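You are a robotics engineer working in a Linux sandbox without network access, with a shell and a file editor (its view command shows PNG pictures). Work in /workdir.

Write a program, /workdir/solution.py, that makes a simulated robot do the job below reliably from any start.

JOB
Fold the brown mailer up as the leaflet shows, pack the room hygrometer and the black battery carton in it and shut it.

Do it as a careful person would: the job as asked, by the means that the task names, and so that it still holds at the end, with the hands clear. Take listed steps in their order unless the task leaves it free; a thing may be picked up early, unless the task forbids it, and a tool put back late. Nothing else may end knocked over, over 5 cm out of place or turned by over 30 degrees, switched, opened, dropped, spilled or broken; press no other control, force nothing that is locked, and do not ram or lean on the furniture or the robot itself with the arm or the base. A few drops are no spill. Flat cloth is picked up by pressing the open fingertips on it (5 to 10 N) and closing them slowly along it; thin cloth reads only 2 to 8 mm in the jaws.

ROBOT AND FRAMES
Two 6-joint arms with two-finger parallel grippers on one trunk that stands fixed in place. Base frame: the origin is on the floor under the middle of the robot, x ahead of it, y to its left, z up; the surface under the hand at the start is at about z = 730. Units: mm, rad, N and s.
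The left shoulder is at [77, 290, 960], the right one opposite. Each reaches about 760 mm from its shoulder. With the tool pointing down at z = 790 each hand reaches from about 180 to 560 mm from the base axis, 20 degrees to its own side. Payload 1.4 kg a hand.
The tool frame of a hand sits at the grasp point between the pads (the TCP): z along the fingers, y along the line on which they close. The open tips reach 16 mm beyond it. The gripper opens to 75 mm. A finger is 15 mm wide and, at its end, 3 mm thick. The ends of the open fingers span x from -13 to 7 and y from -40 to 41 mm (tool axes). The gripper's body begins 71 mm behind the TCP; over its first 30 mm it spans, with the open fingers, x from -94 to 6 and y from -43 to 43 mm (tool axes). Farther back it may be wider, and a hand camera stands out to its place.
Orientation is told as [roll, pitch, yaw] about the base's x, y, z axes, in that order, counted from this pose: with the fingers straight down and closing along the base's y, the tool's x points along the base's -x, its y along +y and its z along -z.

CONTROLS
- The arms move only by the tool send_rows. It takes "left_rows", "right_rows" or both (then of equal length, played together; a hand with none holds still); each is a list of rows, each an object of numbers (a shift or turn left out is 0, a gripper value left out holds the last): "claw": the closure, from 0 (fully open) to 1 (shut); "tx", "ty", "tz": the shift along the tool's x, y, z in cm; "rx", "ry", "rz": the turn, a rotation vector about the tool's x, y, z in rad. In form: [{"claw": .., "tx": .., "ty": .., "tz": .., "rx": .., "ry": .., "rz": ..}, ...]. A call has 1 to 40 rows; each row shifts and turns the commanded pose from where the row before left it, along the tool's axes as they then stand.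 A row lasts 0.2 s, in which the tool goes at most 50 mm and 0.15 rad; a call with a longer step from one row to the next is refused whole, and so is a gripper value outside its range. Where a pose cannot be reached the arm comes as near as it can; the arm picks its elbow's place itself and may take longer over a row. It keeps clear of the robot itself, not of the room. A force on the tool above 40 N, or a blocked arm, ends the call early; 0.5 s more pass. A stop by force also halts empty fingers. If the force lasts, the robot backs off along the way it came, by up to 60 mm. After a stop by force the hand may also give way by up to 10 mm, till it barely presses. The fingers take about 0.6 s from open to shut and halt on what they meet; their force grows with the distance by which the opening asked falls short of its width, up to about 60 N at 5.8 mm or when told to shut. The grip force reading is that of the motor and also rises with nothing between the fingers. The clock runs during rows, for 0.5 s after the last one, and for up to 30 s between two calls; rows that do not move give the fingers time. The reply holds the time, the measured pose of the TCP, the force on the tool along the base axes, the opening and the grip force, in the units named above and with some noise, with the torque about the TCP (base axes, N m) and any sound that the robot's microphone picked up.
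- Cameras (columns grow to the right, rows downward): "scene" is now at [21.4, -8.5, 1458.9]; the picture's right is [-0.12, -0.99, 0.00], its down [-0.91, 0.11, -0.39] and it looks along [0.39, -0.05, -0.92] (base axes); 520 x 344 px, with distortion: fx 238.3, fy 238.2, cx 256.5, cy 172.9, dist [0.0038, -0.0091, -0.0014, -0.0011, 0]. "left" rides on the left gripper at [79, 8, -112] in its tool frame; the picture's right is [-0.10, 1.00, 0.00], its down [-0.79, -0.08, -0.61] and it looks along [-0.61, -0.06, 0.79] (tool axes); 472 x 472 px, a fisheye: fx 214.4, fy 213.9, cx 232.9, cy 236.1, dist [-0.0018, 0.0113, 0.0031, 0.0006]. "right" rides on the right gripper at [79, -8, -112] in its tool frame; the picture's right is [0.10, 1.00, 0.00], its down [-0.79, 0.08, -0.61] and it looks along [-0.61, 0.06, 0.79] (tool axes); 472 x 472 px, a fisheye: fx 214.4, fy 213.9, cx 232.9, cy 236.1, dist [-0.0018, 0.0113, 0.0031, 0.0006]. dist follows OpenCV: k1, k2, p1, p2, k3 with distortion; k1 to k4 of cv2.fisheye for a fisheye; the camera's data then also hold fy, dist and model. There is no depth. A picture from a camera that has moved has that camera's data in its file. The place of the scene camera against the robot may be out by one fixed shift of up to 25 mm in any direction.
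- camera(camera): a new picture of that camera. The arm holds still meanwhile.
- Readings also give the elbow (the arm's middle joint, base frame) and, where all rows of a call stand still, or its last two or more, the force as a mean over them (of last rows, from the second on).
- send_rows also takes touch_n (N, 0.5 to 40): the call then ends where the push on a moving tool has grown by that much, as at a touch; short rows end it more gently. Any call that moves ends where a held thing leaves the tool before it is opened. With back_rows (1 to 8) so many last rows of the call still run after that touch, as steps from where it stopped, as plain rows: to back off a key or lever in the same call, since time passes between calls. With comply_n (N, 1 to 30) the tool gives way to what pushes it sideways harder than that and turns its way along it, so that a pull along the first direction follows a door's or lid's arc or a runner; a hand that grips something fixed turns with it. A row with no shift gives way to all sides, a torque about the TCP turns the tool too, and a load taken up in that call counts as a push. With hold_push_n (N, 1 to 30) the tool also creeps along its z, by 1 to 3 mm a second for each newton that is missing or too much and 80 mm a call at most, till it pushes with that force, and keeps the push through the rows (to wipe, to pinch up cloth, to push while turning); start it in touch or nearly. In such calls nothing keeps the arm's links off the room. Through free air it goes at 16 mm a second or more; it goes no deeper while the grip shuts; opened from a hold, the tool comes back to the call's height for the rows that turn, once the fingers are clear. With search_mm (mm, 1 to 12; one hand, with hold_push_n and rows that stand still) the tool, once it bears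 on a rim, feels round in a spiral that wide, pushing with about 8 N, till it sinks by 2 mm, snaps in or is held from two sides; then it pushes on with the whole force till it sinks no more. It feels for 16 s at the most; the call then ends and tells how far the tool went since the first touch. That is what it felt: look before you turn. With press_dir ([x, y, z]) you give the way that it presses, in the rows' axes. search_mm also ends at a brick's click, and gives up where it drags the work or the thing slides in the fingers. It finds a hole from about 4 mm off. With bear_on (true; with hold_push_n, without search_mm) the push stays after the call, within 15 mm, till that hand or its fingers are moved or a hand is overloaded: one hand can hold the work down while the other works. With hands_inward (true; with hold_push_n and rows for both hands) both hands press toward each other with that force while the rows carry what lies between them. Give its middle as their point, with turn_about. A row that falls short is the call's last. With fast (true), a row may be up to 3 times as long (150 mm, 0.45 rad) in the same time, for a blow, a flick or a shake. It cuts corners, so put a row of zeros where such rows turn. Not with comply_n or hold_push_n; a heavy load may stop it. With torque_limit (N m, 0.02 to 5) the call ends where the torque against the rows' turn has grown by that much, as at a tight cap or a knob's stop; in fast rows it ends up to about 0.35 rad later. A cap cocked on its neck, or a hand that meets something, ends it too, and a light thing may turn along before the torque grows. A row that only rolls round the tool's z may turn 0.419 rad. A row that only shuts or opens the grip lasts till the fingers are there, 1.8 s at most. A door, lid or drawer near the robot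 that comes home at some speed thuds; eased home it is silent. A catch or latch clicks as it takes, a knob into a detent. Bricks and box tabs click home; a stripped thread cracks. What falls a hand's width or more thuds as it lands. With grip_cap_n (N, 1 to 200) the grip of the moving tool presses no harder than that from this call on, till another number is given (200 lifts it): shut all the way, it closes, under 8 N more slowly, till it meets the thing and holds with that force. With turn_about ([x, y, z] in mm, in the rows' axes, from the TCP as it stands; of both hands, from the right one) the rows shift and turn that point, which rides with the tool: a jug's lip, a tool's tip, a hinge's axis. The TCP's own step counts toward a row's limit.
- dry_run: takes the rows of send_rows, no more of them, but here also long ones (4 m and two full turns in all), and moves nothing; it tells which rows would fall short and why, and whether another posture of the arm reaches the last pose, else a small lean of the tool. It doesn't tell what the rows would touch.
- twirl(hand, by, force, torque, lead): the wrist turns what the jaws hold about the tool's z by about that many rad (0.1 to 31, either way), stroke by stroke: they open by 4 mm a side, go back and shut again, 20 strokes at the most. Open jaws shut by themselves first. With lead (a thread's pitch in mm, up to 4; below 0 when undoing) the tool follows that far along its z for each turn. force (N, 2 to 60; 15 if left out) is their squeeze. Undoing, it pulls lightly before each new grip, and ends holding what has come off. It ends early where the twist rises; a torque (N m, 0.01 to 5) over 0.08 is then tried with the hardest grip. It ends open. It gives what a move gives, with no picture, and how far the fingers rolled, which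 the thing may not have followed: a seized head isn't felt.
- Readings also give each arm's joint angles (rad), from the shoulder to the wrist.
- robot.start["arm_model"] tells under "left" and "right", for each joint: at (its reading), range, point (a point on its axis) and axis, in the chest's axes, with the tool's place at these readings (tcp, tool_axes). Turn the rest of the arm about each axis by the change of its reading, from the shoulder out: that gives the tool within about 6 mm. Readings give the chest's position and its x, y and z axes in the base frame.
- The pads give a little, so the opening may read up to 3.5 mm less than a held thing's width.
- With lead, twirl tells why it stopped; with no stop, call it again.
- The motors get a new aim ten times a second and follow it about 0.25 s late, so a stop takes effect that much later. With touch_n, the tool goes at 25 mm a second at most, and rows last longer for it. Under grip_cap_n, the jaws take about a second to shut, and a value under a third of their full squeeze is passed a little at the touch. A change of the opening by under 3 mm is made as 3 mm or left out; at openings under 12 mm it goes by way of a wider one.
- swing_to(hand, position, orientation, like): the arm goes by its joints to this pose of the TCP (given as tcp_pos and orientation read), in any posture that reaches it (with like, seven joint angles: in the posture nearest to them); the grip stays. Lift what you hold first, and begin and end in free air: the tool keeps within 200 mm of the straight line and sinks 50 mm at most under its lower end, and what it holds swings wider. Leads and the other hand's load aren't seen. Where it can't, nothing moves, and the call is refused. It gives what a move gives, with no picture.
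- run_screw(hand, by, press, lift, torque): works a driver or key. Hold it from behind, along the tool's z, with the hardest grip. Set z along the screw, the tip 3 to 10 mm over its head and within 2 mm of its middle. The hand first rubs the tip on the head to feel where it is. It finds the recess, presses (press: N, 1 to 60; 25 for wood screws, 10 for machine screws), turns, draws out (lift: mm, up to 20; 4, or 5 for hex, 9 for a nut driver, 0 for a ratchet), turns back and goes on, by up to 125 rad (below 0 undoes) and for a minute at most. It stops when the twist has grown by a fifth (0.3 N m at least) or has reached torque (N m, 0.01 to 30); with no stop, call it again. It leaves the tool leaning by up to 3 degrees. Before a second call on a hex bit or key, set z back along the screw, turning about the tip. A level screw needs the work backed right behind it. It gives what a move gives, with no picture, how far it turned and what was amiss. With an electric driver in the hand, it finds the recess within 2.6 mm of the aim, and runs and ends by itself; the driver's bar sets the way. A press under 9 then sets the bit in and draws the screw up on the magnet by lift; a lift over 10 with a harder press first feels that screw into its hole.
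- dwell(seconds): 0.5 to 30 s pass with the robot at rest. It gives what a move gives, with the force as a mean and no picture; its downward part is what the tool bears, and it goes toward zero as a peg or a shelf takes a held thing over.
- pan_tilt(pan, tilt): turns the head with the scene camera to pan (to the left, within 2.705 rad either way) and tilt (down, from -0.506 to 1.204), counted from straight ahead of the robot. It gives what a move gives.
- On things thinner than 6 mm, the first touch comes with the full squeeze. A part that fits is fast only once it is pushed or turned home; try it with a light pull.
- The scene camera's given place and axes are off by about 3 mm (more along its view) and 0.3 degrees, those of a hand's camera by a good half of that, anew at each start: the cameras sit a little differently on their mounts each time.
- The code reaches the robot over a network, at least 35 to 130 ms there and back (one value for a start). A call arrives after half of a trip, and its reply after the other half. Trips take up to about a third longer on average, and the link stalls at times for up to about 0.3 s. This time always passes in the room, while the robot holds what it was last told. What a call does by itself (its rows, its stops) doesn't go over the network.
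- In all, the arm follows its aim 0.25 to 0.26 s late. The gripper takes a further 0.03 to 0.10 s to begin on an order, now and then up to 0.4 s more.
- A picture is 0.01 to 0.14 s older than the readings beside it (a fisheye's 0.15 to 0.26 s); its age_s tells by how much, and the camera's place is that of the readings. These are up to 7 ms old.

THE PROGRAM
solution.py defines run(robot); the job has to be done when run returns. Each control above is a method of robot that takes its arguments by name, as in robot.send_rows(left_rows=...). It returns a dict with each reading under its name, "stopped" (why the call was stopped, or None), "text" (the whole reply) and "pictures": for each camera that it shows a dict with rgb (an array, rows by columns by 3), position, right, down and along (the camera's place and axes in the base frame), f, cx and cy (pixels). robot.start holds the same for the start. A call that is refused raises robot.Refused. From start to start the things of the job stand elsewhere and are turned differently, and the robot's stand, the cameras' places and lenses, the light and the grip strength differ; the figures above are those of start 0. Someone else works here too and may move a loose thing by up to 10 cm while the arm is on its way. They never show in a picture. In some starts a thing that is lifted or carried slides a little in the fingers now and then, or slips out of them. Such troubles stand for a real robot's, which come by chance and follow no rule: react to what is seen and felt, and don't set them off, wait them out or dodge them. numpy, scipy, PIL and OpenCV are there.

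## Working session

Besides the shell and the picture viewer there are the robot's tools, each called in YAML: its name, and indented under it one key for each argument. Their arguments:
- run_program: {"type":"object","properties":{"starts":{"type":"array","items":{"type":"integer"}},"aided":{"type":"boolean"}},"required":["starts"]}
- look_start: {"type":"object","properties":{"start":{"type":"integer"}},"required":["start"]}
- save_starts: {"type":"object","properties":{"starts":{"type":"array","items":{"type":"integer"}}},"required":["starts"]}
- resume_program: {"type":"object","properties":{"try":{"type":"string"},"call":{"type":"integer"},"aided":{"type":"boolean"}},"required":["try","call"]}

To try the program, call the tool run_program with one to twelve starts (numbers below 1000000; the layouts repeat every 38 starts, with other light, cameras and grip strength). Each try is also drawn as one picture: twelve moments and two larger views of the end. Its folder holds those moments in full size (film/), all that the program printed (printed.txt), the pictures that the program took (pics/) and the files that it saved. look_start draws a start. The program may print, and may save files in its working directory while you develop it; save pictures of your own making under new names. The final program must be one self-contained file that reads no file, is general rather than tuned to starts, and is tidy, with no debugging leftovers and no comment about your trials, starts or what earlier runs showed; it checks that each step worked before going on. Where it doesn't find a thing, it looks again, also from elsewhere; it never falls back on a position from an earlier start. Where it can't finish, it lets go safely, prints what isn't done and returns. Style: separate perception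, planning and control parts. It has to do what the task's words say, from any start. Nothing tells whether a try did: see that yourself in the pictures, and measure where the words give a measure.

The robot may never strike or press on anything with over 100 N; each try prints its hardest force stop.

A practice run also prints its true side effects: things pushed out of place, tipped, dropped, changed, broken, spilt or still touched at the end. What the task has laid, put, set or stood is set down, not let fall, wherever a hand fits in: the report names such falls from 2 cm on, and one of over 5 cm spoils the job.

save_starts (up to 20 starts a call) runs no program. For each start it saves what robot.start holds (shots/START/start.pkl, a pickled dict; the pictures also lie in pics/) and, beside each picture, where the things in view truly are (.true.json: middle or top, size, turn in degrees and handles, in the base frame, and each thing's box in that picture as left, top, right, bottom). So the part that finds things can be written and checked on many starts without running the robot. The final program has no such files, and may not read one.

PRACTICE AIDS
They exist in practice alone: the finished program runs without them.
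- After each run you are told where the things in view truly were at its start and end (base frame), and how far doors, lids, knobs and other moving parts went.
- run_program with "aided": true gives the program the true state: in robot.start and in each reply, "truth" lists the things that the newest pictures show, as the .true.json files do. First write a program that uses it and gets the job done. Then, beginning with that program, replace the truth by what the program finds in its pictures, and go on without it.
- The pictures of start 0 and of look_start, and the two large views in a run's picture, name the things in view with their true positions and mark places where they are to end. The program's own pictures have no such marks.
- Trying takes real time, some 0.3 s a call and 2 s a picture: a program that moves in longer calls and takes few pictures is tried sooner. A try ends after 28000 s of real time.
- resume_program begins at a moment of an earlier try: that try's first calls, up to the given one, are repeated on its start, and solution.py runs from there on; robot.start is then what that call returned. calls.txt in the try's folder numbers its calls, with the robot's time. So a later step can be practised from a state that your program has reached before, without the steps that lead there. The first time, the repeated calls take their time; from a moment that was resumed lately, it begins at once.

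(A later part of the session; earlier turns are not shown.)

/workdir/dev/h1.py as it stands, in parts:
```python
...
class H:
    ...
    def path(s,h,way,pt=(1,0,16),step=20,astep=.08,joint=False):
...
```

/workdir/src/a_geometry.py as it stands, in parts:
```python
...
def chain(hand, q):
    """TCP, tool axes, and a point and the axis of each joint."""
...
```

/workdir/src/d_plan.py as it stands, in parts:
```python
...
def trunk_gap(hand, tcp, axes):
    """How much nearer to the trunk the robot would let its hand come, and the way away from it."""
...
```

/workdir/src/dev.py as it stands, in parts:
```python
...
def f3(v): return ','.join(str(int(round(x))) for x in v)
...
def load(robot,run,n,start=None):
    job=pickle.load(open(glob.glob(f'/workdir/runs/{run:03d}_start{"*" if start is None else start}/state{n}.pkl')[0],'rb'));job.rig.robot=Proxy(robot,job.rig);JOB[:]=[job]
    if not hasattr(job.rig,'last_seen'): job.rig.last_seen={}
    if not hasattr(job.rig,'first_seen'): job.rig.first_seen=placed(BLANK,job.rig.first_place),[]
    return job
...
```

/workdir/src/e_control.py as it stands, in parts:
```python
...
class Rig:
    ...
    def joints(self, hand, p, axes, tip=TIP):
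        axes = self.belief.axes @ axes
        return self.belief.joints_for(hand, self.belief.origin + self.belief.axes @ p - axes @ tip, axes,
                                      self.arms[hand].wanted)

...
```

View /workdir/runs/117_start54/film.png

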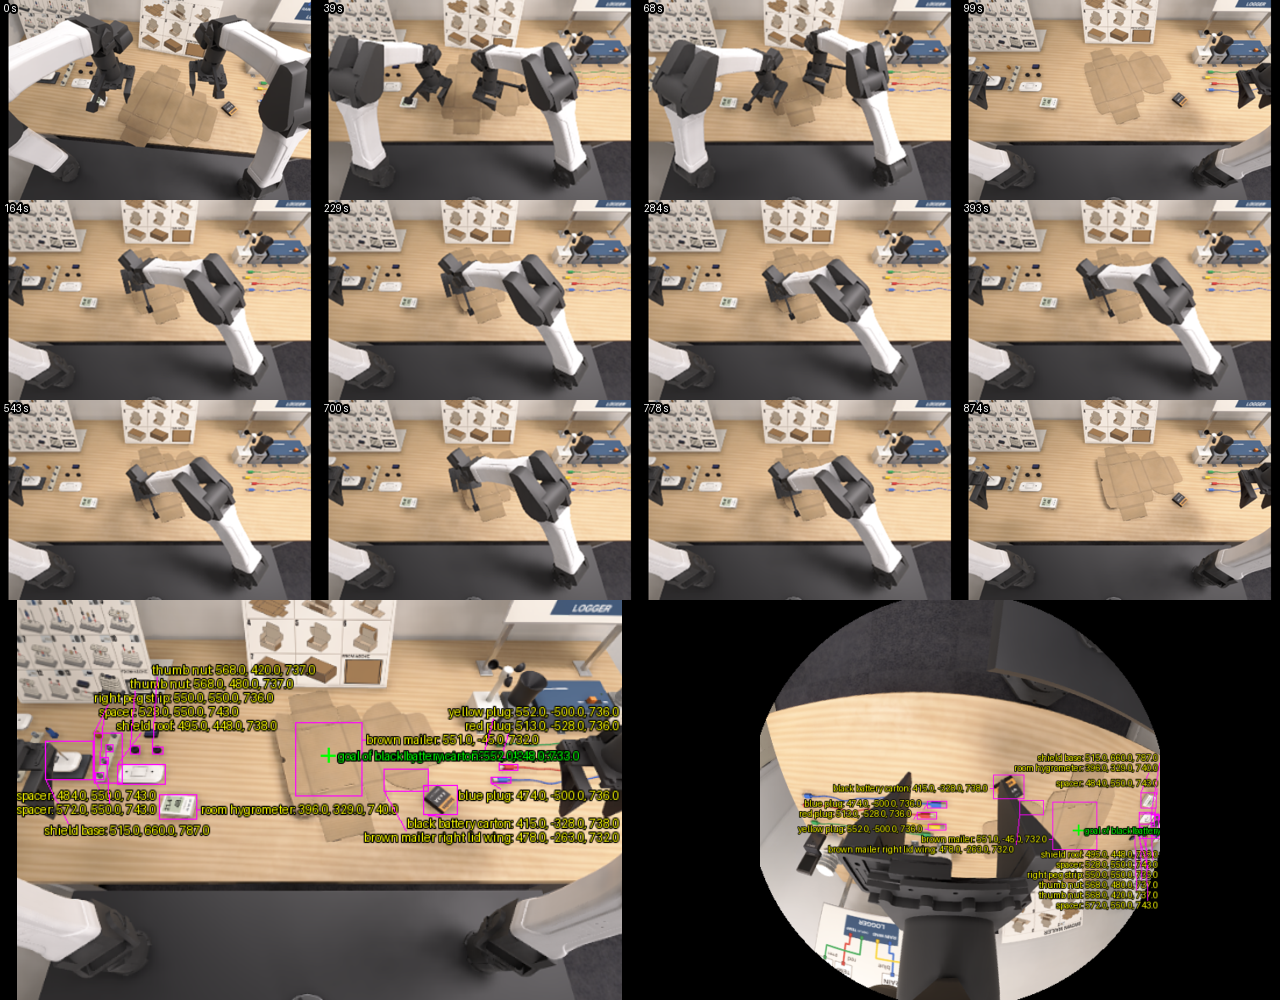

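```bash
cd /workdir; head -75 runs/117_start54/log.txt | cut -c1-250
```

```text
== mark 0 survey 0,0,0 t0
1 survey:44 l 265,482,239 e-5,2,-1 F-3,0,-1 g75 r 269,-481,239 e-1,-1,-1 F4,-2,1 g75 box425,52,1,y161   
3 LOOK s q0.66 c0 n173 s91,12,-66,-91 at 413,66,-199 box-16,9,1,y-0 
3 SPOT s ometer 388,340,-6 off -8,11,y-1
3 SPOT s carton 400,-312,126 off -15,16,y-8
== mark 3 raise_front 413,66,-199 t3
   raise_front:58 place 410,40,-90 cost 0+0 here 413,66,-199 0+408 edge 181
   raise_front:58 place 410,40,-90 cost 0+0 here 413,66,-199 0+408 edge 181
   better_plac:20 place 410,40,-90 cost 0+0 here 413,66,-199 0+408 edge 181
4 drag:110 l 1,-144,65 e1,4,-5 F5,1,0 g75 r 149,144,69 e2,1,-1 F0,0,1 g75 box-16,9,1,y-0   
5 LOOK l q0.58 c1 n71 tip 13,-152,66 box-6,4,1,y-0 
6 LOOK r q0.59 c1 n74 tip 155,144,67 box-6,3,1,y-0 
7 drag:115 l 5,-148,1 e5,0,1 F1,-1,9 g0/40 r 146,147,0 e-1,3,0 F3,2,9 g0/40 box-6,3,1,y-0  CLEAR -8,135,18 
8 drag:118 l 80,-98,1 e-24,7,0 r2,5,0 F-6,-3,5 g0/40 r 9,159,-2 e2,-14,-2 F5,3,5 g0/39 box-64,-2,2,y19   
9 catch_up:99 l 92,-92,1 e-30,6,0 r2,6,0 F-8,-4,5 g0/40 r 9,158,-1 e-1,-16,-1 r-3,0,0 F-1,-3,4 g0/39 box-64,-2,2,y19   
10 drag:124 l 1,-119,70 e1,-2,0 F0,0,-1 g75 r 127,128,69 e1,0,-1 F0,0,-2 g75 box-46,64,2,y-26   
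11 LOOK l q0.16 BAD c4 n90 tip 1,-119,70 box-46,64,2,y-26 
11 LOOK l q0.16 BAD c4 n84 tip 1,-119,70 box-46,64,2,y-26 
12 LOOK s q0.18 BAD c1 n112 at 412,75,-154 box-46,64,2,y-26 
12 LOOK s q0.61 c1 n111 s-55,-56,-58,-42,-58 at 476,44,-180 box-5,6,2,y0 
12 LOOK l q0.61 c1 n88 tip 120,-138,68 box-4,5,2,y0 
13 LOOK r q0.60 c0 n110 tip 121,138,70 box-4,4,2,y0 
   better_plac:20 place 400,40,-90 cost 0+0 here 477,42,-180 10+408 edge 181
14 drag:110 l 1,-149,69 e1,-1,-1 F6,-2,0 g75 r 148,143,68 e1,0,-2 F-2,-2,-2 g75 box-4,4,2,y0   
15 LOOK l q0.59 c1 n70 tip 0,-149,69 box-4,4,2,y0 
16 LOOK r q0.61 c0 n88 tip 148,142,68 box-4,4,2,y0 
17 drag:115 l 2,-148,0 e2,0,0 F0,0,10 g0/41 r 148,144,-2 e1,0,-2 F-1,-1,9 g0/40 box-4,4,2,y0   
18 drag:118 l 99,-83,1 e-30,7,1 r1,6,0 F-7,-2,3 g0/41 r 59,178,-2 e27,-11,0 r-1,-6,0 F8,0,6 g0/39 box-31,29,2,y10   
19 catch_up:99 l 118,-71,1 e-28,11,1 r2,6,0 F-7,-1,4 g0/42 r 30,175,-2 e17,-9,-1 r-1,-4,0 F8,2,7 g0/39 box-46,20,2,y15   
20 drag:124 l 6,-116,69 e1,-1,-1 F0,0,-2 g75 r 124,130,69 e1,-1,-1 F1,0,-1 g75 box-46,74,2,y-30   
21 LOOK l q0.10 BAD c2 n83 tip 6,-116,69 box-46,74,2,y-30 
21 LOOK l q0.10 BAD c3 n70 tip 6,-116,69 box-46,74,2,y-30 
22 LOOK s q0.13 BAD c2 n105 at 439,41,-135 box-46,74,2,y-30 
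22 LOOK s q0.66 c2 n97 s-53,-59,-71,-53,-65 at 518,26,-165 box-3,6,2,y0 
22 LOOK l q0.63 c2 n50 tip 137,-135,67 box-2,5,2,y0 
23 LOOK r q0.54 c0 n96 tip 118,138,69 box-2,5,2,y0 
   better_plac:20 place 410,20,-90 cost 0+0 here 520,25,-165 52+408 edge 181
24 drag:110 l 2,-148,70 e2,0,-1 F4,-2,0 g75 r 147,143,66 e0,-1,-4 F-5,-1,-2 g75 box-2,5,2,y0   
25 LOOK l q0.63 c1 n87 tip 3,-147,69 box-2,5,2,y0 
26 LOOK r q0.64 c0 n92 tip 146,142,66 box-2,5,2,y0 
27 drag:115 l 4,-147,-1 e4,1,-1 F0,1,11 g0/39 r 147,142,-3 e1,-2,-3 F-1,-1,9 g0/44 box-2,5,2,y0   
28 drag:118 l 176,-98,0 e-18,17,1 r3,4,0 F-7,1,3 g0/39 r 136,148,-1 e39,-15,1 r-2,-9,-1 F9,2,7 g0/44 box2,17,2,y3   
29 catch_up:99 l 192,-89,0 e-11,19,1 r4,3,0 F-3,1,2 g0/39 r 124,145,-2 e46,-13,1 r-2,-10,-1 F9,3,7 g0/44 box1,15,2,y3   
30 catch_up:99 l 193,-90,0 e-3,21,1 r4,1,0 F0,0,1 g0/39 r 38,139,18 e-22,-13,20 r-2,5,-8 F11,1,10 g0/3 box-35,6,2,y7  CLEAR 31,91,0 ['stopped in row 4 (right hand): the force on the tool passed ']
31 drag:124 l 18,-116,69 e0,1,-1 F0,0,-1 g0/39 r 92,146,44 e16,-18,-26 r-4,-4,5 F4,-3,-2 g0 box-52,106,2,y-41  CLEAR 29,113,0 ['right hand out of reach, approached as far as the arm can: row 7 (row 7: joint 4 at its end (1 is at the shoulder); short 
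!! Trouble in raising the front wall: a pose was out of reach ['raise_front:61', 'lay_out:39', 'drag:124', 'play:176']
32 let_go:25 r 94,146,47 e4,-11,-56 r-3,-4,0 F-3,2,-2 g40 box-52,106,2,y-41  CLEAR 282,108,1 ['right hand out of reach, approached as far as the arm can: row 5 (row 5: joint 4 at its end (1 is at the shoulder); short by 24.0 mm and 0.017 rad)']
33 rise:41 r 92,148,58 e-2,2,-52 F-4,2,-1 g75 box-52,106,2,y-41  CLEAR 280,104,1 ['right hand out of reach, approached as far as the arm can: row 1 (row 1: joint 4 at its end (1 is at the shoulder); short by 22.0 mm and 0.017 rad)']
34 <lambda>:44 r 184,216,133 e-324,89,-107 r-6,3,50 F-2,4,-1 g75 box-52,106,2,y-41   ['right hand out of reach, approached as far as the arm can: row 4 (row 4: joint 4 at its end (1 is at the shoulder); short by 11.0 mm and 0.017 rad)']
35 <lambda>:44 r 496,121,224 e312,-95,91 r2,-4,-48 F0,2,1 g75 box-52,106,2,y-41   
36 let_go:25 l 20,-126,135 e2,1,7 F0,0,-1 g75 box-52,106,2,y-41   
37 rise:41 l 20,-125,156 e2,2,8 F1,0,-2 g75 box-52,106,2,y-41   
38 <lambda>:44 l -322,-355,243 e3,-2,3 F-1,1,-2 g75 box-52,106,2,y-41  [spacer -492,-203,13,y30]  
39 <lambda>:44 l -320,-361,221 e6,-7,-20 F-3,1,0 g75 box-52,106,2,y-41   
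40 LOOK s q0.11 BAD c4 n182 at 414,22,-120 box-52,106,2,y-41  [spacer -536,-127,13,y30] F~-0(0)/0.1
40 LOOK s q0.66 c5 n182 s-91,-92,-101,-81,-96 at 527,18,-161 box-3,5,2,y-0  F~0(0)/0.7
41 overlook:63 l 182,-177,209 e4,2,-1 F2,-3,-1 g75 box-3,5,2,y-0   
42 LOOK l q0.61 c1 n128 s58,58,56,49,31 tip 184,-176,209 box-2,6,2,y-0  F~-2(0)/0.7
43 take_stock:81 l 93,-521,239 e2,0,-1 F0,0,-2 g75 box-2,6,2,y-0   
44 overlook:63 r 252,28,207 e0,-1,-3 F2,1,-1 g75 box-2,6,2,y-0  [spacer -176,-502,13,y71]  
45 LOOK r q0.62 c0 n103 s53,53,51,38,39 tip 252,27,208 box-2,5,2,y-0  F~0(0)/0.6
46 take_stock:81 r 410,389,243 e2,4,3 F-1,2,0 g75 box-2,5,2,y-0  [spacer -217,-487,13,y71]  
== mark 46 raise_front 528,18,-161 t129
   raise_front:58 place 410,20,-90 cost 0+0 here 528,18,-161 68+408 edge 181
   raise_front:58 place 420,20,-90 cost 0+0 here 528,18,-161 35+0 edge 181
   better_plac:20 place 420,20,-90 cost 0+0 here 528,18,-161 35+0 edge 181
47 lay_out:40 l 93,-521,239 e1,0,-1 F-3,-1,1 g75 box-2,5,2,y-0   
== mark 47   pinch_front 528,18,-161 t131
48 pinch_front:148 r 90,-139,26 e6,-4,-5 F4,3,1 g75 box-2,5,2,y-0   
49 LOOK r q0.56 c5 n104 tip 94,-137,24 box-1,6,2,y-0 
50 pinch_front:151 r 83,-133,11 e-1,2,-1 F4,2,0 g75 box-1,6,2,y-0   
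51 pinch_front:152 r 93,-133,-9 e9,2,-9 F0,0,27 g74 box-1,6,2,y-0   
52 pinch_front:155 r 93,-133,-7 e9,2,-7 F0,0,19 g75 box-1,6,2,y-0   
53 pinch_front:155 r 93,-133,-7 e9,3,-7 F0,-1,21 g75 box-1,6,2,y-0   
54 pinch_front:155 r 93,-133,-7 e9,3,-7 F0,-2,21 g75 box-1,6,2,y-0   
```

```bash
cd /workdir; grep -n 'force\|blocked\|stopped' runs/117_start54/log.txt runs/117_start60/log.txt runs/117_start55/log.txt runs/117_start62/log.txt | sed 's/runs\/117_start//; s/\/log.txt//' | cut -c1-230 | head -40
```

```text
54:44:30 catch_up:99 l 193,-90,0 e-3,21,1 r4,1,0 F0,0,1 g0/39 r 38,139,18 e-22,-13,20 r-2,5,-8 F11,1,10 g0/3 box-35,6,2,y7  CLEAR 31,91,0 ['stopped in row 4 (right hand): the force on the tool passed ']
54:134:109 pinch_front:162 r 82,-58,0 e-2,2,-68 r-40,1,2 F0,1,2 g56 box-5,10,1,y0 F=67  ['stopped in row 4 (right hand): the force on the tool passed ']
54:180:151 pinch_front:159 r 83,-65,4 e-1,-4,5 F2,0,5 g59/3 box-5,7,2,y-0 F=40  ['stopped in row 3 (right hand): the force on the tool passed ']
54:271:232 pinch_front:159 r 84,-67,5 e0,-6,6 r18,1,1 F1,1,4 g58/4 box-2,8,1,y0 F=39  ['stopped in row 1 (right hand): the force on the tool passed ']
54:415:364 pinch_front:159 r 84,-64,5 e0,-4,6 F0,1,4 g59/2 box-5,7,2,y0 F=40  ['stopped in row 3 (right hand): the force on the tool passed ']
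54:470:411 pinch_front:159 r 84,-64,5 e0,-4,6 F0,2,5 g54/4 box-5,9,1,y0 F=52  ['stopped in row 3 (right hand): the force on the tool passed ']
60:15:8 pinch_front:152 l -87,-139,0 e-3,-3,0 F-1,1,5 g75 box3,-4,1,y0  CLEAR -8,587,14 ['stopped in row 9 (left hand): the force on the tool passed i']
60:42:33 pinch_front:159 l -86,-63,3 e-2,-2,0 F-2,0,9 g68 box5,-5,2,y0  CLEAR -14,601,27 ['stopped in row 4 (left hand): the force on the tool passed i']
60:63:52 pinch_front:156 l -88,-136,1 e-4,0,1 F-3,-2,7 g72 box3,-4,2,y-0   ['stopped in row 1 (left hand): the force on the tool passed i']
60:65:54 pinch_front:159 l -88,-65,3 e-4,-4,2 F-2,-1,8 g65/6 box4,-3,2,y1 F=5 CLEAR -10,599,29 ['stopped in row 4 (left hand): the arm was blocked (hand on s']
60:66:55 pinch_front:159 l -88,-65,3 e-4,-4,2 F-2,-2,8 g65/6 r 518,-457,241 e-4,-2,1 F-1,1,0 g75 box4,-3,2,y1  CLEAR -10,599,17 ['stopped in row 4 (left hand): the arm was blocked (hand on s']
60:67:!! Trouble in raising the front wall: stopped in row 4 (left hand): the arm was blocked (hand on something outside); the commanded pose is now the measured one ['raise_front:62', 'pinch_front:159', 'move:194', 'play:176']
60:140:119 pinch_front:162 l -88,-64,6 e-4,-3,-65 r-38,1,0 F-1,-1,4 g74 box5,0,2,y-0 F=35  ['stopped in row 4 (left hand): the force on the tool passed i']
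60:149:126 pinch_front:152 l -82,-121,3 e2,3,3 F-3,0,6 g63 box7,5,16,y1,t12   ['stopped in row 8 (left hand): the force on the tool passed i']
55:92:79 pinch_front:162 l -86,-52,-8 e-2,9,-79 r-41,0,0 F-2,-3,2 g38 box2,-2,1,y-0 F=99  ['stopped in row 3 (left hand): the force on the tool passed i']
55:277:241 seat_wall:403 r 104,-8,21 e0,0,3 F0,1,0 g16 box-1,4,2,y-0 ri=100 rt=79  ['stopped in row 5 (right hand): the held thing left the tool;']
55:307:268 put_in:517 l -301,-30,36 e-126,-23,-48 F-1,-1,1 g33 box-1,0,1,y0  [ometer -384,-50,10,y-82]  ['stopped in row 11 (left hand): the held thing left the tool;']
55:308:!! Trouble in packing the hygrometer: stopped in row 11 (left hand): the held thing left the tool; the commanded pose is now the measured one ['pack_hygrometer:143', 'pack:139', 'put_in:517', 'move:194']
62:30:22 pinch_front:159 l -86,-59,4 e-2,1,2 F0,-2,1 g59 box3,4,2,y0   ['stopped in row 4 (left hand): the arm was blocked (hand on s']
62:50:40 pinch_front:159 l -88,-60,3 e-4,0,1 F-1,-2,8 g67/5 box1,-1,2,y0 F=3  ['stopped in row 4 (left hand): the arm was blocked (hand on s']
62:51:41 pinch_front:159 l -88,-60,3 e-4,0,1 F-2,-2,7 g67/4 r 490,-126,240 e-2,-3,0 F-1,1,0 g75 box1,-1,2,y0   ['stopped in row 4 (left hand): the arm was blocked (hand on s']
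62:52:!! Trouble in raising the front wall: stopped in row 4 (left hand): the arm was blocked (hand on something outside); the commanded pose is now the measured one ['raise_front:62', 'pinch_front:159', 'move:194', 'play:176']
```

```bash
cd /workdir; sed -n 75,140p runs/117_start54/log.txt | cut -c1-170 | sed 's/pinch_front/pf/'; grep -i 'force\|stop' runs/117_start54/calls.txt | head -12 | cut -c1-250
```

```text
54 pf:155 r 93,-133,-7 e9,3,-7 F0,-2,21 g75 box-1,6,2,y-0   
55 pf:155 r 93,-133,-7 e9,3,-7 F0,-1,21 g75 box-1,6,2,y-0   
56 pf:155 r 93,-133,-7 e9,3,-7 F0,-2,20 g75 box-1,6,2,y-0   
57 pf:155 r 93,-133,-7 e9,3,-7 F0,-2,20 g75 box-1,6,2,y-0   
58 pf:155 r 93,-133,-7 e9,3,-7 F1,-3,21 g75 box-1,6,2,y-0   
59 pf:155 r 93,-133,-7 e9,3,-7 F0,-4,20 g75 box-1,6,2,y-0   
60 pf:156 r 93,-133,-7 e9,3,-7 r3,0,2 F0,-4,21 g72/6 box-1,6,2,y-0   
61 pf:159 r 89,-62,-3 e5,-1,-2 F0,-3,20 g68/11 box-1,6,2,y-0 F=4  
62 pf:159 r 91,-62,-4 e7,-2,-3 F2,-3,20 g68/13 box-1,6,1,y-0 F=13  
63 pf:159 r 89,-60,-4 e5,0,-3 F0,-1,16 g54 box-1,6,2,y-0 F=8  
64 pf:159 r 90,-58,-9 e6,2,-8 F2,0,20 g31 box-1,6,2,y-0   
65 pf:160 r 90,-60,-10 e6,0,-9 F0,0,17 g5 box-1,5,2,y-0   
66 pf:162 r 81,-61,73 e-3,-1,4 F4,2,-1 g75 box0,6,2,y-0   
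67 LOOK r q0.58 c0 n112 s51,49,50,50 tip 77,-62,74 box-3,6,2,y-0  F~7(8)/0.4
   better_plac:20 place 420,20,-90 cost 0+0 here 526,19,-161 36+0 edge 181
68 lay_out:40 l 91,-519,239 e1,0,-1 F-1,-1,0 g75 box-3,6,2,y-0   
== mark 68   pf 526,19,-161 t166
69 pf:148 r 88,-136,34 e4,-1,-5 F3,3,0 g75 box-3,6,2,y-0   
70 LOOK r q0.59 c2 n111 tip 90,-134,33 box-2,7,2,y-0 
71 pf:151 r 82,-136,15 e-2,-1,3 F2,2,2 g75 box-2,7,2,y-0   
72 pf:152 r 95,-133,-11 e11,2,-11 F1,-1,26 g75 box-2,7,2,y-0   
73 pf:155 r 93,-133,-7 e9,2,-7 F1,0,23 g75 box-2,7,2,y-0   
74 pf:155 r 93,-133,-7 e9,2,-7 F1,-1,22 g75 box-2,7,2,y-0   
75 pf:155 r 93,-133,-7 e9,2,-7 F1,-1,21 g75 box-2,7,2,y-0   
76 pf:155 r 93,-133,-7 e9,2,-7 F0,-2,22 g75 box-2,7,2,y-0   
77 pf:155 r 93,-133,-7 e9,2,-7 F0,-1,21 g75 box-2,7,2,y-0   
78 pf:155 r 93,-133,-7 e9,2,-7 F2,-2,21 g75 box-2,7,2,y-0   
79 pf:155 r 93,-133,-7 e9,2,-7 F0,-3,22 g75 box-2,7,2,y-0   
80 pf:155 r 93,-132,-7 e9,2,-7 F0,-4,21 g75 box-2,7,2,y-0   
81 pf:156 r 94,-132,-7 e10,2,-7 F1,-3,21 g70/7 box-3,5,2,y-0   
82 pf:159 r 91,-61,-5 e7,-1,-4 F0,-3,21 g69/5 box-3,5,2,y-0 F=11  
83 pf:159 r 91,-61,-5 e7,-1,-4 F2,-2,22 g68/12 box-3,5,2,y-0 F=19  
84 pf:159 r 89,-63,-3 e5,-3,-2 F2,-1,18 g61/8 box-4,7,2,y1 F=34  
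85 pf:159 r 92,-65,-4 e8,-5,-3 F3,1,23 g58/13 box-3,8,2,y1 F=53  
86 pf:160 r 90,-67,-1 e6,-6,0 F3,2,24 g58/14 box-3,8,2,y1   
87 pf:162 r 84,-60,68 e0,1,-1 F3,2,0 g75 box-3,9,2,y1 F=25  
88 LOOK r q0.59 c3 n115 s47,46,52,49 tip 80,-64,69 box-4,7,2,y0  F~24(25)/0.5
   better_plac:20 place 420,20,-90 cost 0+0 here 526,17,-160 36+0 edge 181
89 lay_out:40 l 85,-522,239 e2,0,-1 F-2,0,-1 g75 box-4,7,2,y0   
== mark 89   pf 526,17,-160 t197
90 pf:148 r 86,-130,54 e2,0,-3 F3,2,1 g75 box-4,7,2,y0   
91 LOOK r q0.57 c1 n126 tip 87,-128,53 box-4,8,2,y0 
92 pf:151 r 84,-128,11 e0,1,-1 F0,0,2 g68 box-4,8,2,y0 F=21  
93 pf:152 r 94,-128,-10 e10,1,-10 F2,1,27 g68 box-4,8,2,y0   
94 pf:155 r 92,-127,-6 e8,3,-6 F0,0,20 g68 box-4,8,2,y0   
95 pf:155 r 91,-126,-6 e7,4,-6 F1,-1,21 g68 box-4,8,2,y0   
96 pf:155 r 91,-126,-6 e7,4,-6 F0,-1,21 g68 box-4,8,2,y0   
97 pf:155 r 91,-126,-6 e7,4,-6 F0,0,21 g68 box-4,8,2,y0   
98 pf:155 r 91,-126,-6 e7,4,-6 F0,-1,21 g68 box-4,8,2,y0   
99 pf:155 r 91,-126,-6 e7,4,-6 F0,0,21 g68 box-4,8,1,y0   
100 pf:155 r 91,-126,-6 e7,4,-6 F0,-1,21 g68 box-4,8,1,y0   
101 pf:155 r 91,-126,-6 e7,4,-6 F0,-3,22 g68 box-4,8,2,y0   
102 pf:155 r 91,-126,-6 e7,4,-6 F0,-4,23 g68 box-4,8,2,y0   
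103 pf:156 r 92,-126,-6 e8,4,-6 r3,0,1 F1,-4,21 g66/6 box-4,8,2,y0   
104 pf:159 r 89,-59,-4 e5,2,-2 F1,-2,21 g66/5 box-4,8,2,y0 F=25  
105 pf:159 r 90,-59,-4 e6,1,-2 F2,-1,22 g63/10 box-4,8,2,y0 F=34  
106 pf:159 r 88,-61,-2 e4,-1,-1 F0,-2,18 g57/6 box-4,9,2,y0 F=50  
107 pf:159 r 88,-64,-2 e4,-4,0 F4,2,23 g54/14 box-4,9,2,y0 F=69  
108 pf:160 r 88,-66,-1 e4,-5,1 F3,2,24 g54/14 box-4,9,2,y0   
109 pf:162 r 82,-58,0 e-2,2,-68 r-40,1,2 F0,1,2 g56 box-5,10,1,y0 F=67  ['stopped in row 4 (right hand): the force on the tool passed ']
110 pf:162 l 85,-522,240 e2,0,0 F-1,-1,0 g75 r 87,-63,65 e3,-3,-3 F4,2,0 g75 box-6,10,2,y0 F=36  
111 LOOK r q0.60 c1 n113 s57,56,56,45 tip 86,-68,65 box-5,7,2,y-0  F~37(36)/0.6
   better_plac:20 place 420,20,-90 cost 0+0 here 528,15,-160 45+0 edge 181
112 lay_out:40 l 84,-525,240 e2,0,0 F-1,-1,1 g75 box-5,7,2,y-0   
== mark 112   pf 528,15,-160 t231
113 pf:148 r 87,-122,62 e3,1,-7 F4,2,0 g75 box-5,7,2,y-0   
```

```bash
cd /workdir; python3 dev/pinch.py '117_*' | cut -c1-260; sed -n 8,70p runs/117_start60/log.txt | cut -c1-150 | sed 's/pinch_front/pf/'
```

```text
## 117_start50
37 351,80,-107 l e-2,-2,-1 b2,5,2,y0 k3 g63/20 |g61/5 F4 |g61/15 F11 |g44 F3 |g23 F~5(4)/0.4
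53 351,80,-107 l e-1,-3,-1 b3,3,2,y0 k4 g73/6 |g67/16 F7 |g66/14 F15 |g59/17 F28 |g58/12 F46 > F20 F~20(20)/0.4
70 352,79,-108 l e-2,-3,-1 b3,2,2,y1 k4 g68/4 |g65/6 F23 |g64/10 F31 |g58/7 F46 |g55/11 F64 > F32 F~33(32)/0.4
87 351,80,-108 l e-2,-3,-1 b3,3,2,y1 k4 g63/4 |g51/3 F46 |g36/4 F69 |g16 F100 |g2/48 F129 > F69 F~68(69)/0.8
## 117_start51
34 361,17,-96 l e-4,-5,-2 b-2,3,2,y-0 k5 g70/6 |g65/4 F3 |g65/14 F12 |g34 F5 |g0 F~6(5)/0.5
52 363,14,-96 l e-5,-4,-2 b-3,2,2,y-0 k4 g73/4 |g66/8 F7 |g65/12 F16 |g59/15 F28 |g59/13 F46 > F21 F~21(21)/0.4
69 364,13,-96 l e-6,-8,-3 b-2,1,2,y-0 k4 g66/5 |g62/5 F24 |g59/10 F34 |g55/13 F49 |g53/12 F68 > F34 F~34(34)/0.5
86 364,13,-96 l e-6,-6,-2 b-2,1,2,y-0 k4 g62/5 |g50/3 F45 |g24/3 F77 |g3/15 F109 |g4/18 F127 > F68 F~67(68)/0.8
## 117_start52
26 406,85,-90 l e-5,-6,-3 b-2,3,2,y-0 k5 g68/6 |g68/6 F4 |g67/14 F12 |g40 F7 |g0/36 F~7(7)/0.4
44 404,84,-90 l e-3,-4,-2 b-2,4,2,y0 k4 g73/5 |g70/9 F9 |g70/14 F18 |g62/7 F33 |g58/17 F47 > F21 F~21(21)/0.5
61 407,84,-90 l e-4,-6,-3 b-1,4,2,y0 k4 g70/6 |g64/14 F24 |g63/10 F33 |g56/15 F47 |g55/11 F65 > F32 F~32(32)/0.5
78 412,84,-91 l e-4,-5,-3 b-1,4,1,y1 k2 g63/7 |g57/9 F35 |g39/4 F63 |g14 F100 |g3/21 F127 > F69 F~69(69)/0.8
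## 117_start54
47 528,18,-161 r e9,2,-9 b-1,6,2,y-0 k8 g72/6 |g68/11 F4 |g68/13 F13 |g54 F8 |g31 F~7(8)/0.4
68 526,19,-161 r e11,2,-11 b-2,7,2,y-0 k8 g70/7 |g69/5 F11 |g68/12 F19 |g61/8 F34 |g58/13 F53 > F25 F~24(25)/0.5
89 526,17,-160 > F21 r e10,1,-10 b-4,8,2,y0 k9 g66/6 |g66/5 F25 |g63/10 F34 |g57/6 F50 |g54/14 F69 > F67 F~37(36)/0.6
112 528,15,-160 > F13 r e10,0,-10 b-5,10,18,y-0,t14 k10 g60/7 |g39 F2 |g21 F9 |g0/13 F12 |g0/13 F~12(12)/0.4
135 530,8,-162 r e9,2,-9 b-4,7,2,y-0 k8 g69/7 |g69/6 F16 |g67/11 F24 |g59/3 F40 |g54/12 F60 > F24 F~24(24)/0.5
157 531,7,-161 > F21 r e10,2,-9 b-3,9,2,y0 k9 g69/4 |g66/9 F24 |g59/8 F34 |g56/14 F49 |g55/13 F69 > F33 F~34(33)/0.5
## 117_start55
4 402,-73,-78 l e-12,-2,-7 b-1,-4,1,y0 k6 g73/6 |g70/5 F3 |g69/14 F12 |g65/10 F29 |g48 F9 F~10(9)/0.4
23 394,-71,-78 l e-9,-2,-4 b0,-3,2,y1 k7 g73/6 |g69/6 F12 |g68/14 F21 |g58/16 F37 |g58/15 F55 > F27 F~26(27)/0.5
43 397,-70,-79 l e-9,-2,-6 b1,-3,2,y-0 k6 g66/5 |g60/13 |g56/12 F37 |g54/15 F52 |g53/14 F71 > F36 F~36(36)/0.6
62 398,-70,-79 l e-10,-3,-5 b1,-2,2,y-0 k6 g61/5 |g47 F49 |g30 F74 |g12 F105 |g3/20 F129 > F99 F~70(70)/0.8
## 117_start56
14 374,140,-91 l e-2,-4,-1 b4,3,2,y-1 k3 g70/6 |g64/6 F3 |g64/15 F11 |g31 F4 |g10 F~6(5)/0.4
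30 373,139,-91 l e-2,-4,-1 b3,3,2,y-0 k3 g69/6 |g66/6 F7 |g66/15 F15 |g59/8 F25 |g59/12 F43 > F18 F~19(18)/0.4
46 375,138,-91 l e-3,-5,-1 b4,3,2,y-1 k4 g69/5 |g62/8 F21 |g62/12 F30 |g56/12 F43 |g56/10 F62 > F31 F~31(31)/0.5
63 379,137,-92 l e-3,-4,-2 b4,2,2,y-0 k3 g64/5 |g58/9 F33 |g55/10 F42 |g50/16 F56 |g50/10 F75 > F39 F~39(39)/0.6
79 384,137,-92 l e-3,-5,-2 b4,2,2,y-0 k3 g59/6 |g34/2 F61 |g18/2 F83 |g3/5 F111 |g3/23 F127 > F67 F~67(67)/0.8
## 117_start57
4 448,-80,-106 r e7,-5,-3 b2,-5,2,y-0 k5 g73/6 |g70/9 F3 |g69/14 F12 |g64/9 F28 |g45 F7 F~6(7)/0.3
33 429,-72,-99 r e5,-6,-3 b-2,-1,2,y0 k5 g73/6 |g71/6 F10 |g70/13 F19 |g58/13 F33 |g58/16 F52 > F24 F~23(24)/0.4
51 431,-71,-99 r e5,-6,-3 b-4,-1,2,y0 k5 g67/5 |g62/14 F28 |g59/12 F37 |g55/15 F51 |g52/14 F71 > F36 F~34(36)/0.6
69 433,-71,-99 r e5,-7,-2 b-3,-2,2,y0 k6 g60/6 |g49 F52 |g17/2 F89 |g2/26 F113 |g2/26 F132 > F70 F~70(70)/0.8
## 117_start58
13 440,-67,-84 l e-8,-8,-5 b2,2,2,y0 k5 g73/5 |g68/10 |g67/16 F10 |g43 F0 |g14 F~1(0)/0.5
31 437,-66,-83 l e-8,-7,-5 b2,1,2,y-0 k5 g73/6 |g67/19 F2 |g67/15 F10 |g44 F2 |g0/32 F~3(2)/0.5
49 433,-67,-82 l e-7,-7,-4 b1,2,2,y0 k5 g73/6 |g67/19 F5 |g66/16 F14 |g59/18 F28 |g59/15 F46 > F16 F~16(16)/0.4
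67 433,-66,-82 l e-7,-7,-5 b2,2,2,y-0 k6 g70/6 |g66/5 F19 |g65/12 F27 |g58/14 F42 |g57/15 F60 > F31 F~30(31)/0.6
86 436,-66,-82 l e-8,-8,-6 b2,1,2,y0 k5 g64/6 |g48/4 F48 |g31/2 F74 |g10 F106 |g2/20 F130 > F71 F~70(71)/0.8
## 117_start60
4 394,213,-60 l e-3,-3,0 b3,-4,1,y0 k5 g73/4 |g58 |g0 |g0/18 |g0/18 F~0(0)/0.6
23 400,202,-60 l e-7,-4,-2 b4,-5,2,y0 k4 g73/6 |g68 |g23 |g0/6 |g0/6 F~1(0)/0.6
41 399,201,-60 l e-7,-2,-1 b3,-4,2,y-0 k6 g72 |g65/6 F5 F~-2(0)/0.7
68 416,207,-60 l e-5,-3,-1 b3,-2,2,y0 k4 g73/5 |g65/20 F2 |g65/15 F10 |g46 F5 |g20 F~6(5)/0.5
85 416,206,-60 l e-6,-4,-1 b3,-3,2,y-0 k5 g73/6 |g67/8 |g66/15 F15 |g59/5 F30 |g59/15 F48 > F22 F~24(22)/0.6
103 416,206,-60 l e-7,-6,-2 b5,-2,2,y-0 k5 g65/5 |g59/18 F24 |g59/14 F33 |g56/13 F48 |g54/14 F67 > F35 F~36(35)/0.7
## 117_start61
13 377,17,-92 l e-6,-6,-2 b0,3,2,y0 k4 g70/5 |g56 |g37 |g16 |g1 F~-0(0)/0.6
30 377,17,-92 l e-5,-6,-2 b0,2,2,y-0 k4 g73/6 |g59 |g40 |g20 |g1 F~0(0)/0.5
47 373,16,-91 l e-6,-5,-2 b0,1,2,y-1 k5 g67/8 |g67/6 F4 |g67/16 F12 |g56 F6 |g26 F~7(6)/0.4
65 373,17,-91 l e-6,-4,-2 b0,1,2,y0 k5 g70/5 |g65/17 F10 |g65/15 F18 |g58/14 F32 |g58/14 F51 > F23 F~23(23)/0.5
83 373,16,-91 l e-5,-5,-2 b1,2,2,y0 k3 g64/7 |g57/13 F27 |g55/14 F35 |g55/11 F49 |g54/11 F68 > F35 F~35(35)/0.5
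99 376,16,-91 l e-5,-6,-2 b0,1,2,y-1 k3 g62/6 |g49/3 F43 |g29 F72 |g11 F102 |g4/19 F125 > F68 F~67(68)/0.8
## 117_start62
12 382,16,-89 l e-5,0,-1 b3,2,2,y0 k4 g73/6 |g59 |g23 |g0 |g0 F~0(0)/0.6
30 387,14,-89 l e-7,-1,-1 b1,0,2,y0 k4 g73/6 |g67/5 F3 F~-2(0)/0.7
54 402,15,-91 r e7,-9,-5 b4,3,2,y-0 k5 g70/6 |g67/6 F3 |g67/15 F11 |g59 F5 |g26 F~5(6)/0.3
72 396,13,-92 r e6,-10,-5 b5,2,2,y-0 k6 g72/6 |g68/8 F9 |g68/14 F18 |g58/11 F30 |g58/17 F47 > F21 F~20(21)/0.4
91 397,12,-92 r e7,-11,-6 b5,2,2,y-0 k7 g60/15 |g56/11 F27 |g56/16 F35 |g55/13 F49 |g54/12 F68 > F35 F~33(35)/0.5
111 396,12,-92 r e7,-10,-6 b5,2,1,y0 k5 g59/6 |g47/3 F50 |g25/5 F79 |g3/11 F111 |g4/16 F128 > F68 F~67(68)/0.8
## 117_start63
15 377,126,-88 l e-3,-6,-2 b3,4,2,y-0 k2 g73/6 |g63/16 F2 |g61/14 F10 |g43 F0 |g15 F~2(1)/0.5
30 376,124,-88 l e-3,-5,-1 b2,4,2,y-0 k4 g69/5 |g66/6 F4 |g65/14 F12 |g59/16 F26 |g59/16 F44 > F19 F~21(19)/0.4
47 375,123,-88 l e-4,-7,-2 b3,5,2,y-0 k4 g61/7 |g57/16 F24 |g57/15 F32 |g56/15 F46 |g55/13 F65 > F33 F~34(33)/0.6
64 376,124,-87 l e-5,-7,-2 b2,3,2,y0 k2 g63/5 |g52 F39 |g33/2 F67 |g16 F97 |g3/17 F125 > F67 F~67(67)/0.8
   raise_front:58 place 360,120,-85 cost 0+2 here 394,213,-60 0+408 edge 188
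   better_plac:20 place 360,120,-100 cost 0+0 here 394,213,-60 0+7 edge 188
4 lay_out:40 r 541,-451,242 e-1,-1,2 F2,2,1 g75 box16,-3,1,y0   
== mark 4   pf 394,213,-60 t8
5 pf:148 l -87,-138,31 e-3,-2,-1 F0,1,0 g75 box16,-3,1,y0   
6 LOOK l q0.61 c2 n112 tip -101,-134,36 box3,-4,1,y0 
7 pf:151 l -86,-136,12 e-2,0,0 F-1,1,2 g75 box3,-4,1,y0   
8 pf:152 l -87,-139,0 e-3,-3,0 F-1,1,5 g75 box3,-4,1,y0  CLEAR -8,587,14 ['stopped in row 9 (left hand): the force on the tool passed i']
9 pf:152 l -92,-140,-2 e-8,-5,-2 F-7,-2,34 g75 r 528,-451,242 e-2,-1,2 F3,1,0 g75 box3,-4,1,y0  CLEAR -8,587,14 
10 pf:155 l -91,-139,-1 e-7,-4,-1 F-6,-1,29 g75 box3,-4,1,y0   
11 pf:155 l -91,-139,-1 e-7,-3,-1 F-3,-2,29 g75 box3,-4,1,y0   
12 pf:155 l -91,-139,-1 e-7,-3,-1 F-4,-3,29 g75 box3,-4,1,y0   
13 pf:155 l -92,-139,-1 e-8,-3,-1 F-3,-4,28 g75 box3,-4,2,y0   
14 pf:155 l -92,-139,-2 e-8,-4,-2 F-3,-9,28 g75 box3,-4,2,y0   
15 pf:156 l -92,-138,-2 e-8,-3,-2 F-4,-7,28 g73/4 box4,-5,2,y0   
16 pf:159 l -92,-60,-1 e-8,1,-2 F-4,-5,29 g58 box4,-5,2,y0  CLEAR -12,604,29 
17 pf:159 l -90,-42,0 e-6,18,-1 r4,2,1 F-2,3,16 g0 box5,-6,2,y0   
18 pf:159 l -91,-67,2 e-7,-6,1 F-2,-1,22 g0/18 box5,-6,2,y0   
19 pf:159 l -91,-67,2 e-7,-6,1 F-1,0,18 g0/18 box5,-6,2,y0   
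20 pf:160 l -91,-67,2 e-7,-6,1 F-1,-2,17 g0/18 box5,-6,2,y0   
21 pf:162 l -85,-59,73 e-1,1,2 F0,3,0 g75 box5,-6,2,y0   
22 LOOK l q0.59 c0 n118 s58,54,59,59 tip -85,-58,73 box4,-5,2,y0  F~0(0)/0.6
   better_plac:20 place 370,140,-90 cost 0+0 here 400,202,-60 0+4 edge 196
23 lay_out:40 r 523,-455,241 e-3,-1,1 F2,0,1 g75 box4,-5,2,y0   
== mark 23   pf 400,202,-60 t43
24 pf:148 l -91,-139,30 e-7,-3,-2 F0,2,2 g75 box4,-5,2,y0   
25 LOOK l q0.61 c0 n107 tip -92,-139,30 box4,-5,2,y0 
26 pf:151 l -86,-136,11 e-2,-1,-1 F0,1,3 g75 box4,-5,2,y0   
27 pf:152 l -91,-139,-2 e-7,-4,-2 F-3,0,29 g75 box4,-5,2,y0  CLEAR 1,579,22 
28 pf:155 l -90,-139,-1 e-6,-4,-1 F-5,-1,27 g75 box4,-5,2,y0   
29 pf:155 l -89,-139,-1 e-5,-3,-1 F-5,0,27 g75 box4,-5,2,y0   
30 pf:155 l -90,-139,-1 e-6,-3,-1 F-5,-2,28 g75 box4,-5,2,y0   
31 pf:155 l -90,-139,-1 e-6,-3,-1 F-4,-7,28 g75 box4,-5,2,y0   
32 pf:156 l -90,-138,-1 e-6,-3,-1 F-4,-6,28 g73/6 box4,-5,2,y0   
33 pf:159 l -86,-63,3 e-2,-2,0 F-2,0,9 g68 box5,-5,2,y0  CLEAR -14,601,27 ['stopped in row 4 (left hand): the force on the tool passed i']
34 pf:159 l -89,-56,-1 e-5,4,-3 F-6,-4,33 g45 r 522,-455,241 e-3,-2,1 F1,1,1 g75 box4,-6,2,y0  CLEAR -14,601,17 
35 pf:159 l -89,-58,-1 e-5,2,-4 F-6,-1,30 g23 box4,-6,2,y0   
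36 pf:159 l -88,-56,-1 e-4,5,-4 F-4,1,22 g0/6 box4,-6,2,y0   
37 pf:159 l -88,-65,3 e-4,-4,1 r-2,1,2 F-1,0,18 g0/6 box4,-6,2,y0   
38 pf:160 l -88,-65,3 e-4,-5,1 F-3,0,19 g0/6 box4,-6,2,y0   
39 pf:162 l -81,-60,71 e3,1,-1 F0,2,0 g75 box4,-6,2,y0   
40 LOOK l q0.59 c1 n116 s56,53,55,55 tip -81,-58,72 box4,-5,2,y-0  F~1(0)/0.6
   better_plac:20 place 370,140,-90 cost 0+0 here 399,201,-60 0+5 edge 196
41 lay_out:40 r 519,-457,241 e-4,-2,1 F2,1,1 g75 box4,-5,2,y-0   
== mark 41   pf 399,201,-60 t73
42 pf:148 l -90,-138,27 e-6,-3,-5 F0,1,1 g75 box4,-5,2,y-0   
43 LOOK l q0.60 c1 n103 tip -91,-138,28 box3,-4,2,y-0 
44 pf:151 l -86,-135,10 e-2,1,-2 F0,1,2 g75 box3,-4,2,y-0   
45 pf:152 l -91,-138,-1 e-7,-2,-1 F-7,-2,37 g75 box3,-4,2,y-0  CLEAR -1,576,21 
46 pf:155 l -91,-138,-1 e-7,-2,-1 F-7,-1,32 g75 box3,-4,2,y-0   
47 pf:155 l -91,-138,-1 e-7,-2,-1 F-8,-1,33 g75 box3,-4,2,y-0   
48 pf:155 l -91,-138,-1 e-7,-2,-1 F-6,-1,33 g75 box3,-4,2,y-0   
49 pf:155 l -91,-138,-1 e-7,-2,-1 F-7,-3,33 g75 box3,-4,2,y-0   
50 pf:155 l -91,-137,-2 e-7,-2,-2 F-7,-6,34 g75 box3,-4,2,y-0   
51 pf:155 l -91,-137,-1 e-7,-2,-1 F-6,-8,33 g75 box3,-4,2,y-0   
52 pf:156 l -88,-136,1 e-4,0,1 F-3,-2,7 g72 box3,-4,2,y-0   ['stopped in row 1 (left hand): the force on the tool passed i']
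53 pf:156 l -91,-135,-1 e-7,0,-1 F-3,-7,28 g65/7 r 518,-458,241 e-4,-3,1 F1,0,0 g75 box4,-5,2,y-0   
54 pf:159 l -88,-65,3 e-4,-4,2 F-2,-1,8 g65/6 box4,-3,2,y1 F=5 CLEAR -10,599,29 ['stopped in row 4 (left hand): the arm was blocked (hand on 
55 pf:159 l -88,-65,3 e-4,-4,2 F-2,-2,8 g65/6 r 518,-457,241 e-4,-2,1 F-1,1,0 g75 box4,-3,2,y1  CLEAR -10,599,17 ['stopped in row 4 (left han
!! Trouble in raising the front wall: stopped in row 4 (left hand): the arm was blocked (hand on something outside); the commanded pose is now the mea
56 let_go:25 l -117,-63,55 e0,-2,0 F1,0,-1 g75 box6,16,2,y-0 F=0  
57 rise:41 l -113,-95,108 e-1,-1,-2 F1,-1,-1 g75 box6,16,2,y-0   
58 <lambda>:44 l -306,28,239 e0,-2,-1 F-1,-3,-1 g75 box6,16,2,y-0   
```

```bash
cd /workdir; sed -n 18,53p runs/117_start62/log.txt | cut -c1-130 | sed 's/pinch_front/pf/'; ls runs/117_start62 | grep -v 'pic\|fit\|state' ; sed -n 20,24p runs/117_start62/calls.txt | cut -c1-400; cat runs/117_start54/printed.txt | head; python3 - <<'E'
import sys,pickle,numpy as np
sys.path.insert(0,'src')
from dev import *
for s,lo,hi in ((62,15,24),(62,32,41),(61,16,26)):
    f=open(f'runs/117_start{s}/joints.pkl','rb')
    while 1:
        try: n,at_,h,w,l,dr,q,F,Fr,qc=pickle.load(f)
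        except EOFError: break
        if lo<=n<=hi: print(s,n,at_[-3:],h[0],f3(chain(h,qc)[0]-chain(h,q)[0]),'dq',f3(100*(qc-q)),'gap',round(trunk_gap(h,*chain(h,qc)[:2])[0]),f3(Fr))
E
```

```text
   better_plac:20 place 380,20,-90 cost 0+0 here 382,16,-89 0+0 edge 216
12 lay_out:40 r 493,-119,241 e-1,0,1 F2,3,0 g75 box3,1,2,y0   
== mark 12   pf 382,16,-89 t24
13 pf:148 l -86,-136,30 e-2,-1,-2 F1,3,-1 g75 box3,1,2,y0   
14 LOOK l q0.57 c2 n103 tip -90,-138,32 box3,2,2,y0 
15 pf:151 l -85,-136,13 e-1,-1,1 F-1,0,2 g75 box3,2,2,y0   
16 pf:152 l -89,-136,-1 e-5,0,-1 F-2,-1,29 g75 box3,2,2,y0   
17 pf:155 l -88,-136,-1 e-4,0,-1 F-5,-2,30 g75 box3,2,2,y0   
18 pf:155 l -88,-135,-1 e-4,0,-1 F-4,-2,28 g75 box3,2,2,y0   
19 pf:155 l -88,-135,-1 e-4,0,-1 F-4,-5,29 g75 box3,2,2,y0   
20 pf:155 l -89,-135,-1 e-5,1,-1 F-4,-7,28 g75 box3,2,2,y0   
21 pf:156 l -89,-135,-1 e-5,1,-1 F-3,-7,29 g73/6 box3,1,2,y0   
22 pf:159 l -86,-59,4 e-2,1,2 F0,-2,1 g59 box3,4,2,y0   ['stopped in row 4 (left hand): the arm was blocked (hand on s']
23 pf:159 l -92,-58,-2 e-8,2,-4 F-4,-1,30 g43/4 r 493,-120,241 e-1,-2,0 F2,1,1 g75 box3,4,2,y0   
24 pf:159 l -90,-62,-2 e-6,-2,-4 F-3,-3,29 g23 box3,4,2,y0   
25 pf:159 l -88,-60,-2 e-4,1,-4 F0,-1,22 g0 box3,3,2,y0   
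26 pf:159 l -87,-69,3 e-3,-8,1 F2,-2,19 g0 box3,3,2,y0   
27 pf:160 l -87,-69,3 e-3,-8,1 F0,-1,19 g0 box3,3,2,y0   
28 pf:162 l -86,-61,67 e-2,-1,-5 F0,4,-1 g75 box3,5,2,y0   
29 LOOK l q0.57 c1 n114 s48,44,49,49 tip -87,-68,67 box1,-1,2,y0  F~0(0)/0.6
   better_plac:20 place 390,20,-90 cost 0+0 here 387,14,-89 0+0 edge 212
30 lay_out:40 r 491,-126,240 e-1,-3,0 F-1,0,1 g75 box1,-1,2,y0   
== mark 30   pf 387,14,-89 t55
31 pf:148 l -90,-139,25 e-6,-3,-6 F0,0,1 g75 box1,-1,2,y0   
32 LOOK l q0.57 c0 n99 tip -90,-138,25 box1,0,2,y0 
33 pf:151 l -87,-136,10 e-3,-1,-2 F-2,1,2 g75 box1,0,2,y0   
34 pf:152 l -91,-137,-1 e-7,-1,-1 F-4,0,30 g75 box1,0,2,y0   
35 pf:155 l -90,-136,-1 e-6,-1,-1 F-4,-4,29 g75 box1,0,2,y0   
36 pf:155 l -90,-136,0 e-6,0,0 F-5,-3,28 g75 box1,0,2,y0   
37 pf:155 l -90,-136,-1 e-6,0,-1 F-4,-4,29 g75 box1,0,2,y0   
38 pf:155 l -90,-135,-1 e-6,0,-1 F-4,-6,28 g75 box1,0,2,y0   
39 pf:156 l -90,-136,-1 e-6,0,-1 F-4,-7,29 g73/6 box1,-1,2,y0   
40 pf:159 l -88,-60,3 e-4,0,1 F-1,-2,8 g67/5 box1,-1,2,y0 F=3  ['stopped in row 4 (left hand): the arm was blocked (hand 
41 pf:159 l -88,-60,3 e-4,0,1 F-2,-2,7 g67/4 r 490,-126,240 e-2,-3,0 F-1,1,0 g75 box1,-1,2,y0   ['stopped in row 4 (left 
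!! Trouble in raising the front wall: stopped in row 4 (left hand): the arm was blocked (hand on something outside); the commanded
42 let_go:25 l -120,-62,52 e-3,-2,-4 F0,0,-2 g75 box3,17,2,y-2 F=0  
calls.txt
film
film.png
joints.pkl
log.txt
printed.txt
solution.py
20 34.6 s send_rows
21 40.8 s send_rows
22 42.7 s send_rows
23 44.1 s send_rows
24 45.3 s send_rows
62 15 151 l -4,2,-5 dq 1,1,1,-2,1,1 gap 47 0,1,2
62 16 152 l -26,36,-30 dq 1,9,5,1,10,-5 gap 32 -1,2,29
62 17 155 l -18,28,-28 dq 1,8,3,-1,8,-6 gap 39 -2,5,30
62 18 155 l -16,29,-28 dq 0,8,3,0,9,-5 gap 41 -2,4,28
62 19 155 l -15,28,-28 dq 0,8,2,0,8,-6 gap 43 -5,4,29
62 20 155 l -15,27,-28 dq 0,9,2,0,8,-6 gap 45 -7,4,28
62 21 156 l -15,27,-28 dq 0,9,2,0,8,-5 gap 45 -7,3,29
62 22 159 l -50,36,-31 dq -1,11,4,8,2,1 gap 23 -2,0,1
62 23 159 l -50,32,-27 dq 1,9,4,7,2,2 gap 23 -1,4,30
62 23 159 r -4,0,2 dq 0,-1,1,1,1,-1 gap 151 2,-2,1
62 24 159 l -29,27,-31 dq 0,9,3,2,6,-3 gap 61 -3,3,29
62 33 151 l -4,-6,2 dq 1,0,1,-1,-3,1 gap 53 1,2,2
62 34 152 l -24,30,-27 dq 1,7,4,1,8,-5 gap 36 0,4,30
62 35 155 l -16,23,-24 dq 1,7,3,-1,7,-5 gap 46 -4,4,29
62 36 155 l -15,23,-25 dq 1,7,2,0,8,-5 gap 47 -3,5,28
62 37 155 l -14,23,-24 dq 1,7,2,0,7,-5 gap 49 -4,4,29
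62 38 155 l -13,22,-25 dq 0,8,2,0,7,-5 gap 51 -6,4,28
62 39 156 l -13,22,-24 dq 0,7,2,0,7,-5 gap 51 -8,4,29
62 40 159 l -47,31,-28 dq 0,10,3,7,1,2 gap 28 -2,1,8
62 41 159 l -47,31,-28 dq 0,10,3,8,1,2 gap 28 -2,2,7
62 41 159 r -1,0,-2 dq 0,0,0,0,1,1 gap 150 1,1,0
61 16 151 l -2,0,-3 dq 0,1,0,-1,0,0 gap 46 1,1,1
61 17 152 l -28,38,-29 dq 0,9,4,4,9,-4 gap 22 1,2,27
61 18 155 l -24,32,-26 dq 0,7,4,1,7,-4 gap 25 0,1,21
61 19 155 l -20,30,-27 dq 0,8,2,3,7,-5 gap 30 0,4,26
61 20 155 l -19,29,-27 dq 0,9,2,3,7,-5 gap 31 -4,3,26
61 21 155 l -18,29,-27 dq 0,9,1,3,7,-5 gap 33 -6,3,27
61 22 156 l -19,29,-27 dq 0,9,2,2,7,-4 gap 33 -6,3,26
61 23 159 l -52,37,-27 dq 0,9,4,10,1,1 gap 19 -3,4,26
61 24 159 l -41,32,-29 dq 0,9,4,6,4,-1 gap 44 0,2,23
61 25 159 l -12,19,-31 dq 1,8,2,-3,8,-4 gap 98 1,1,18
61 26 159 l 15,9,-44 dq 0,8,-1,-12,8,-7 gap 149 0,0,15
```

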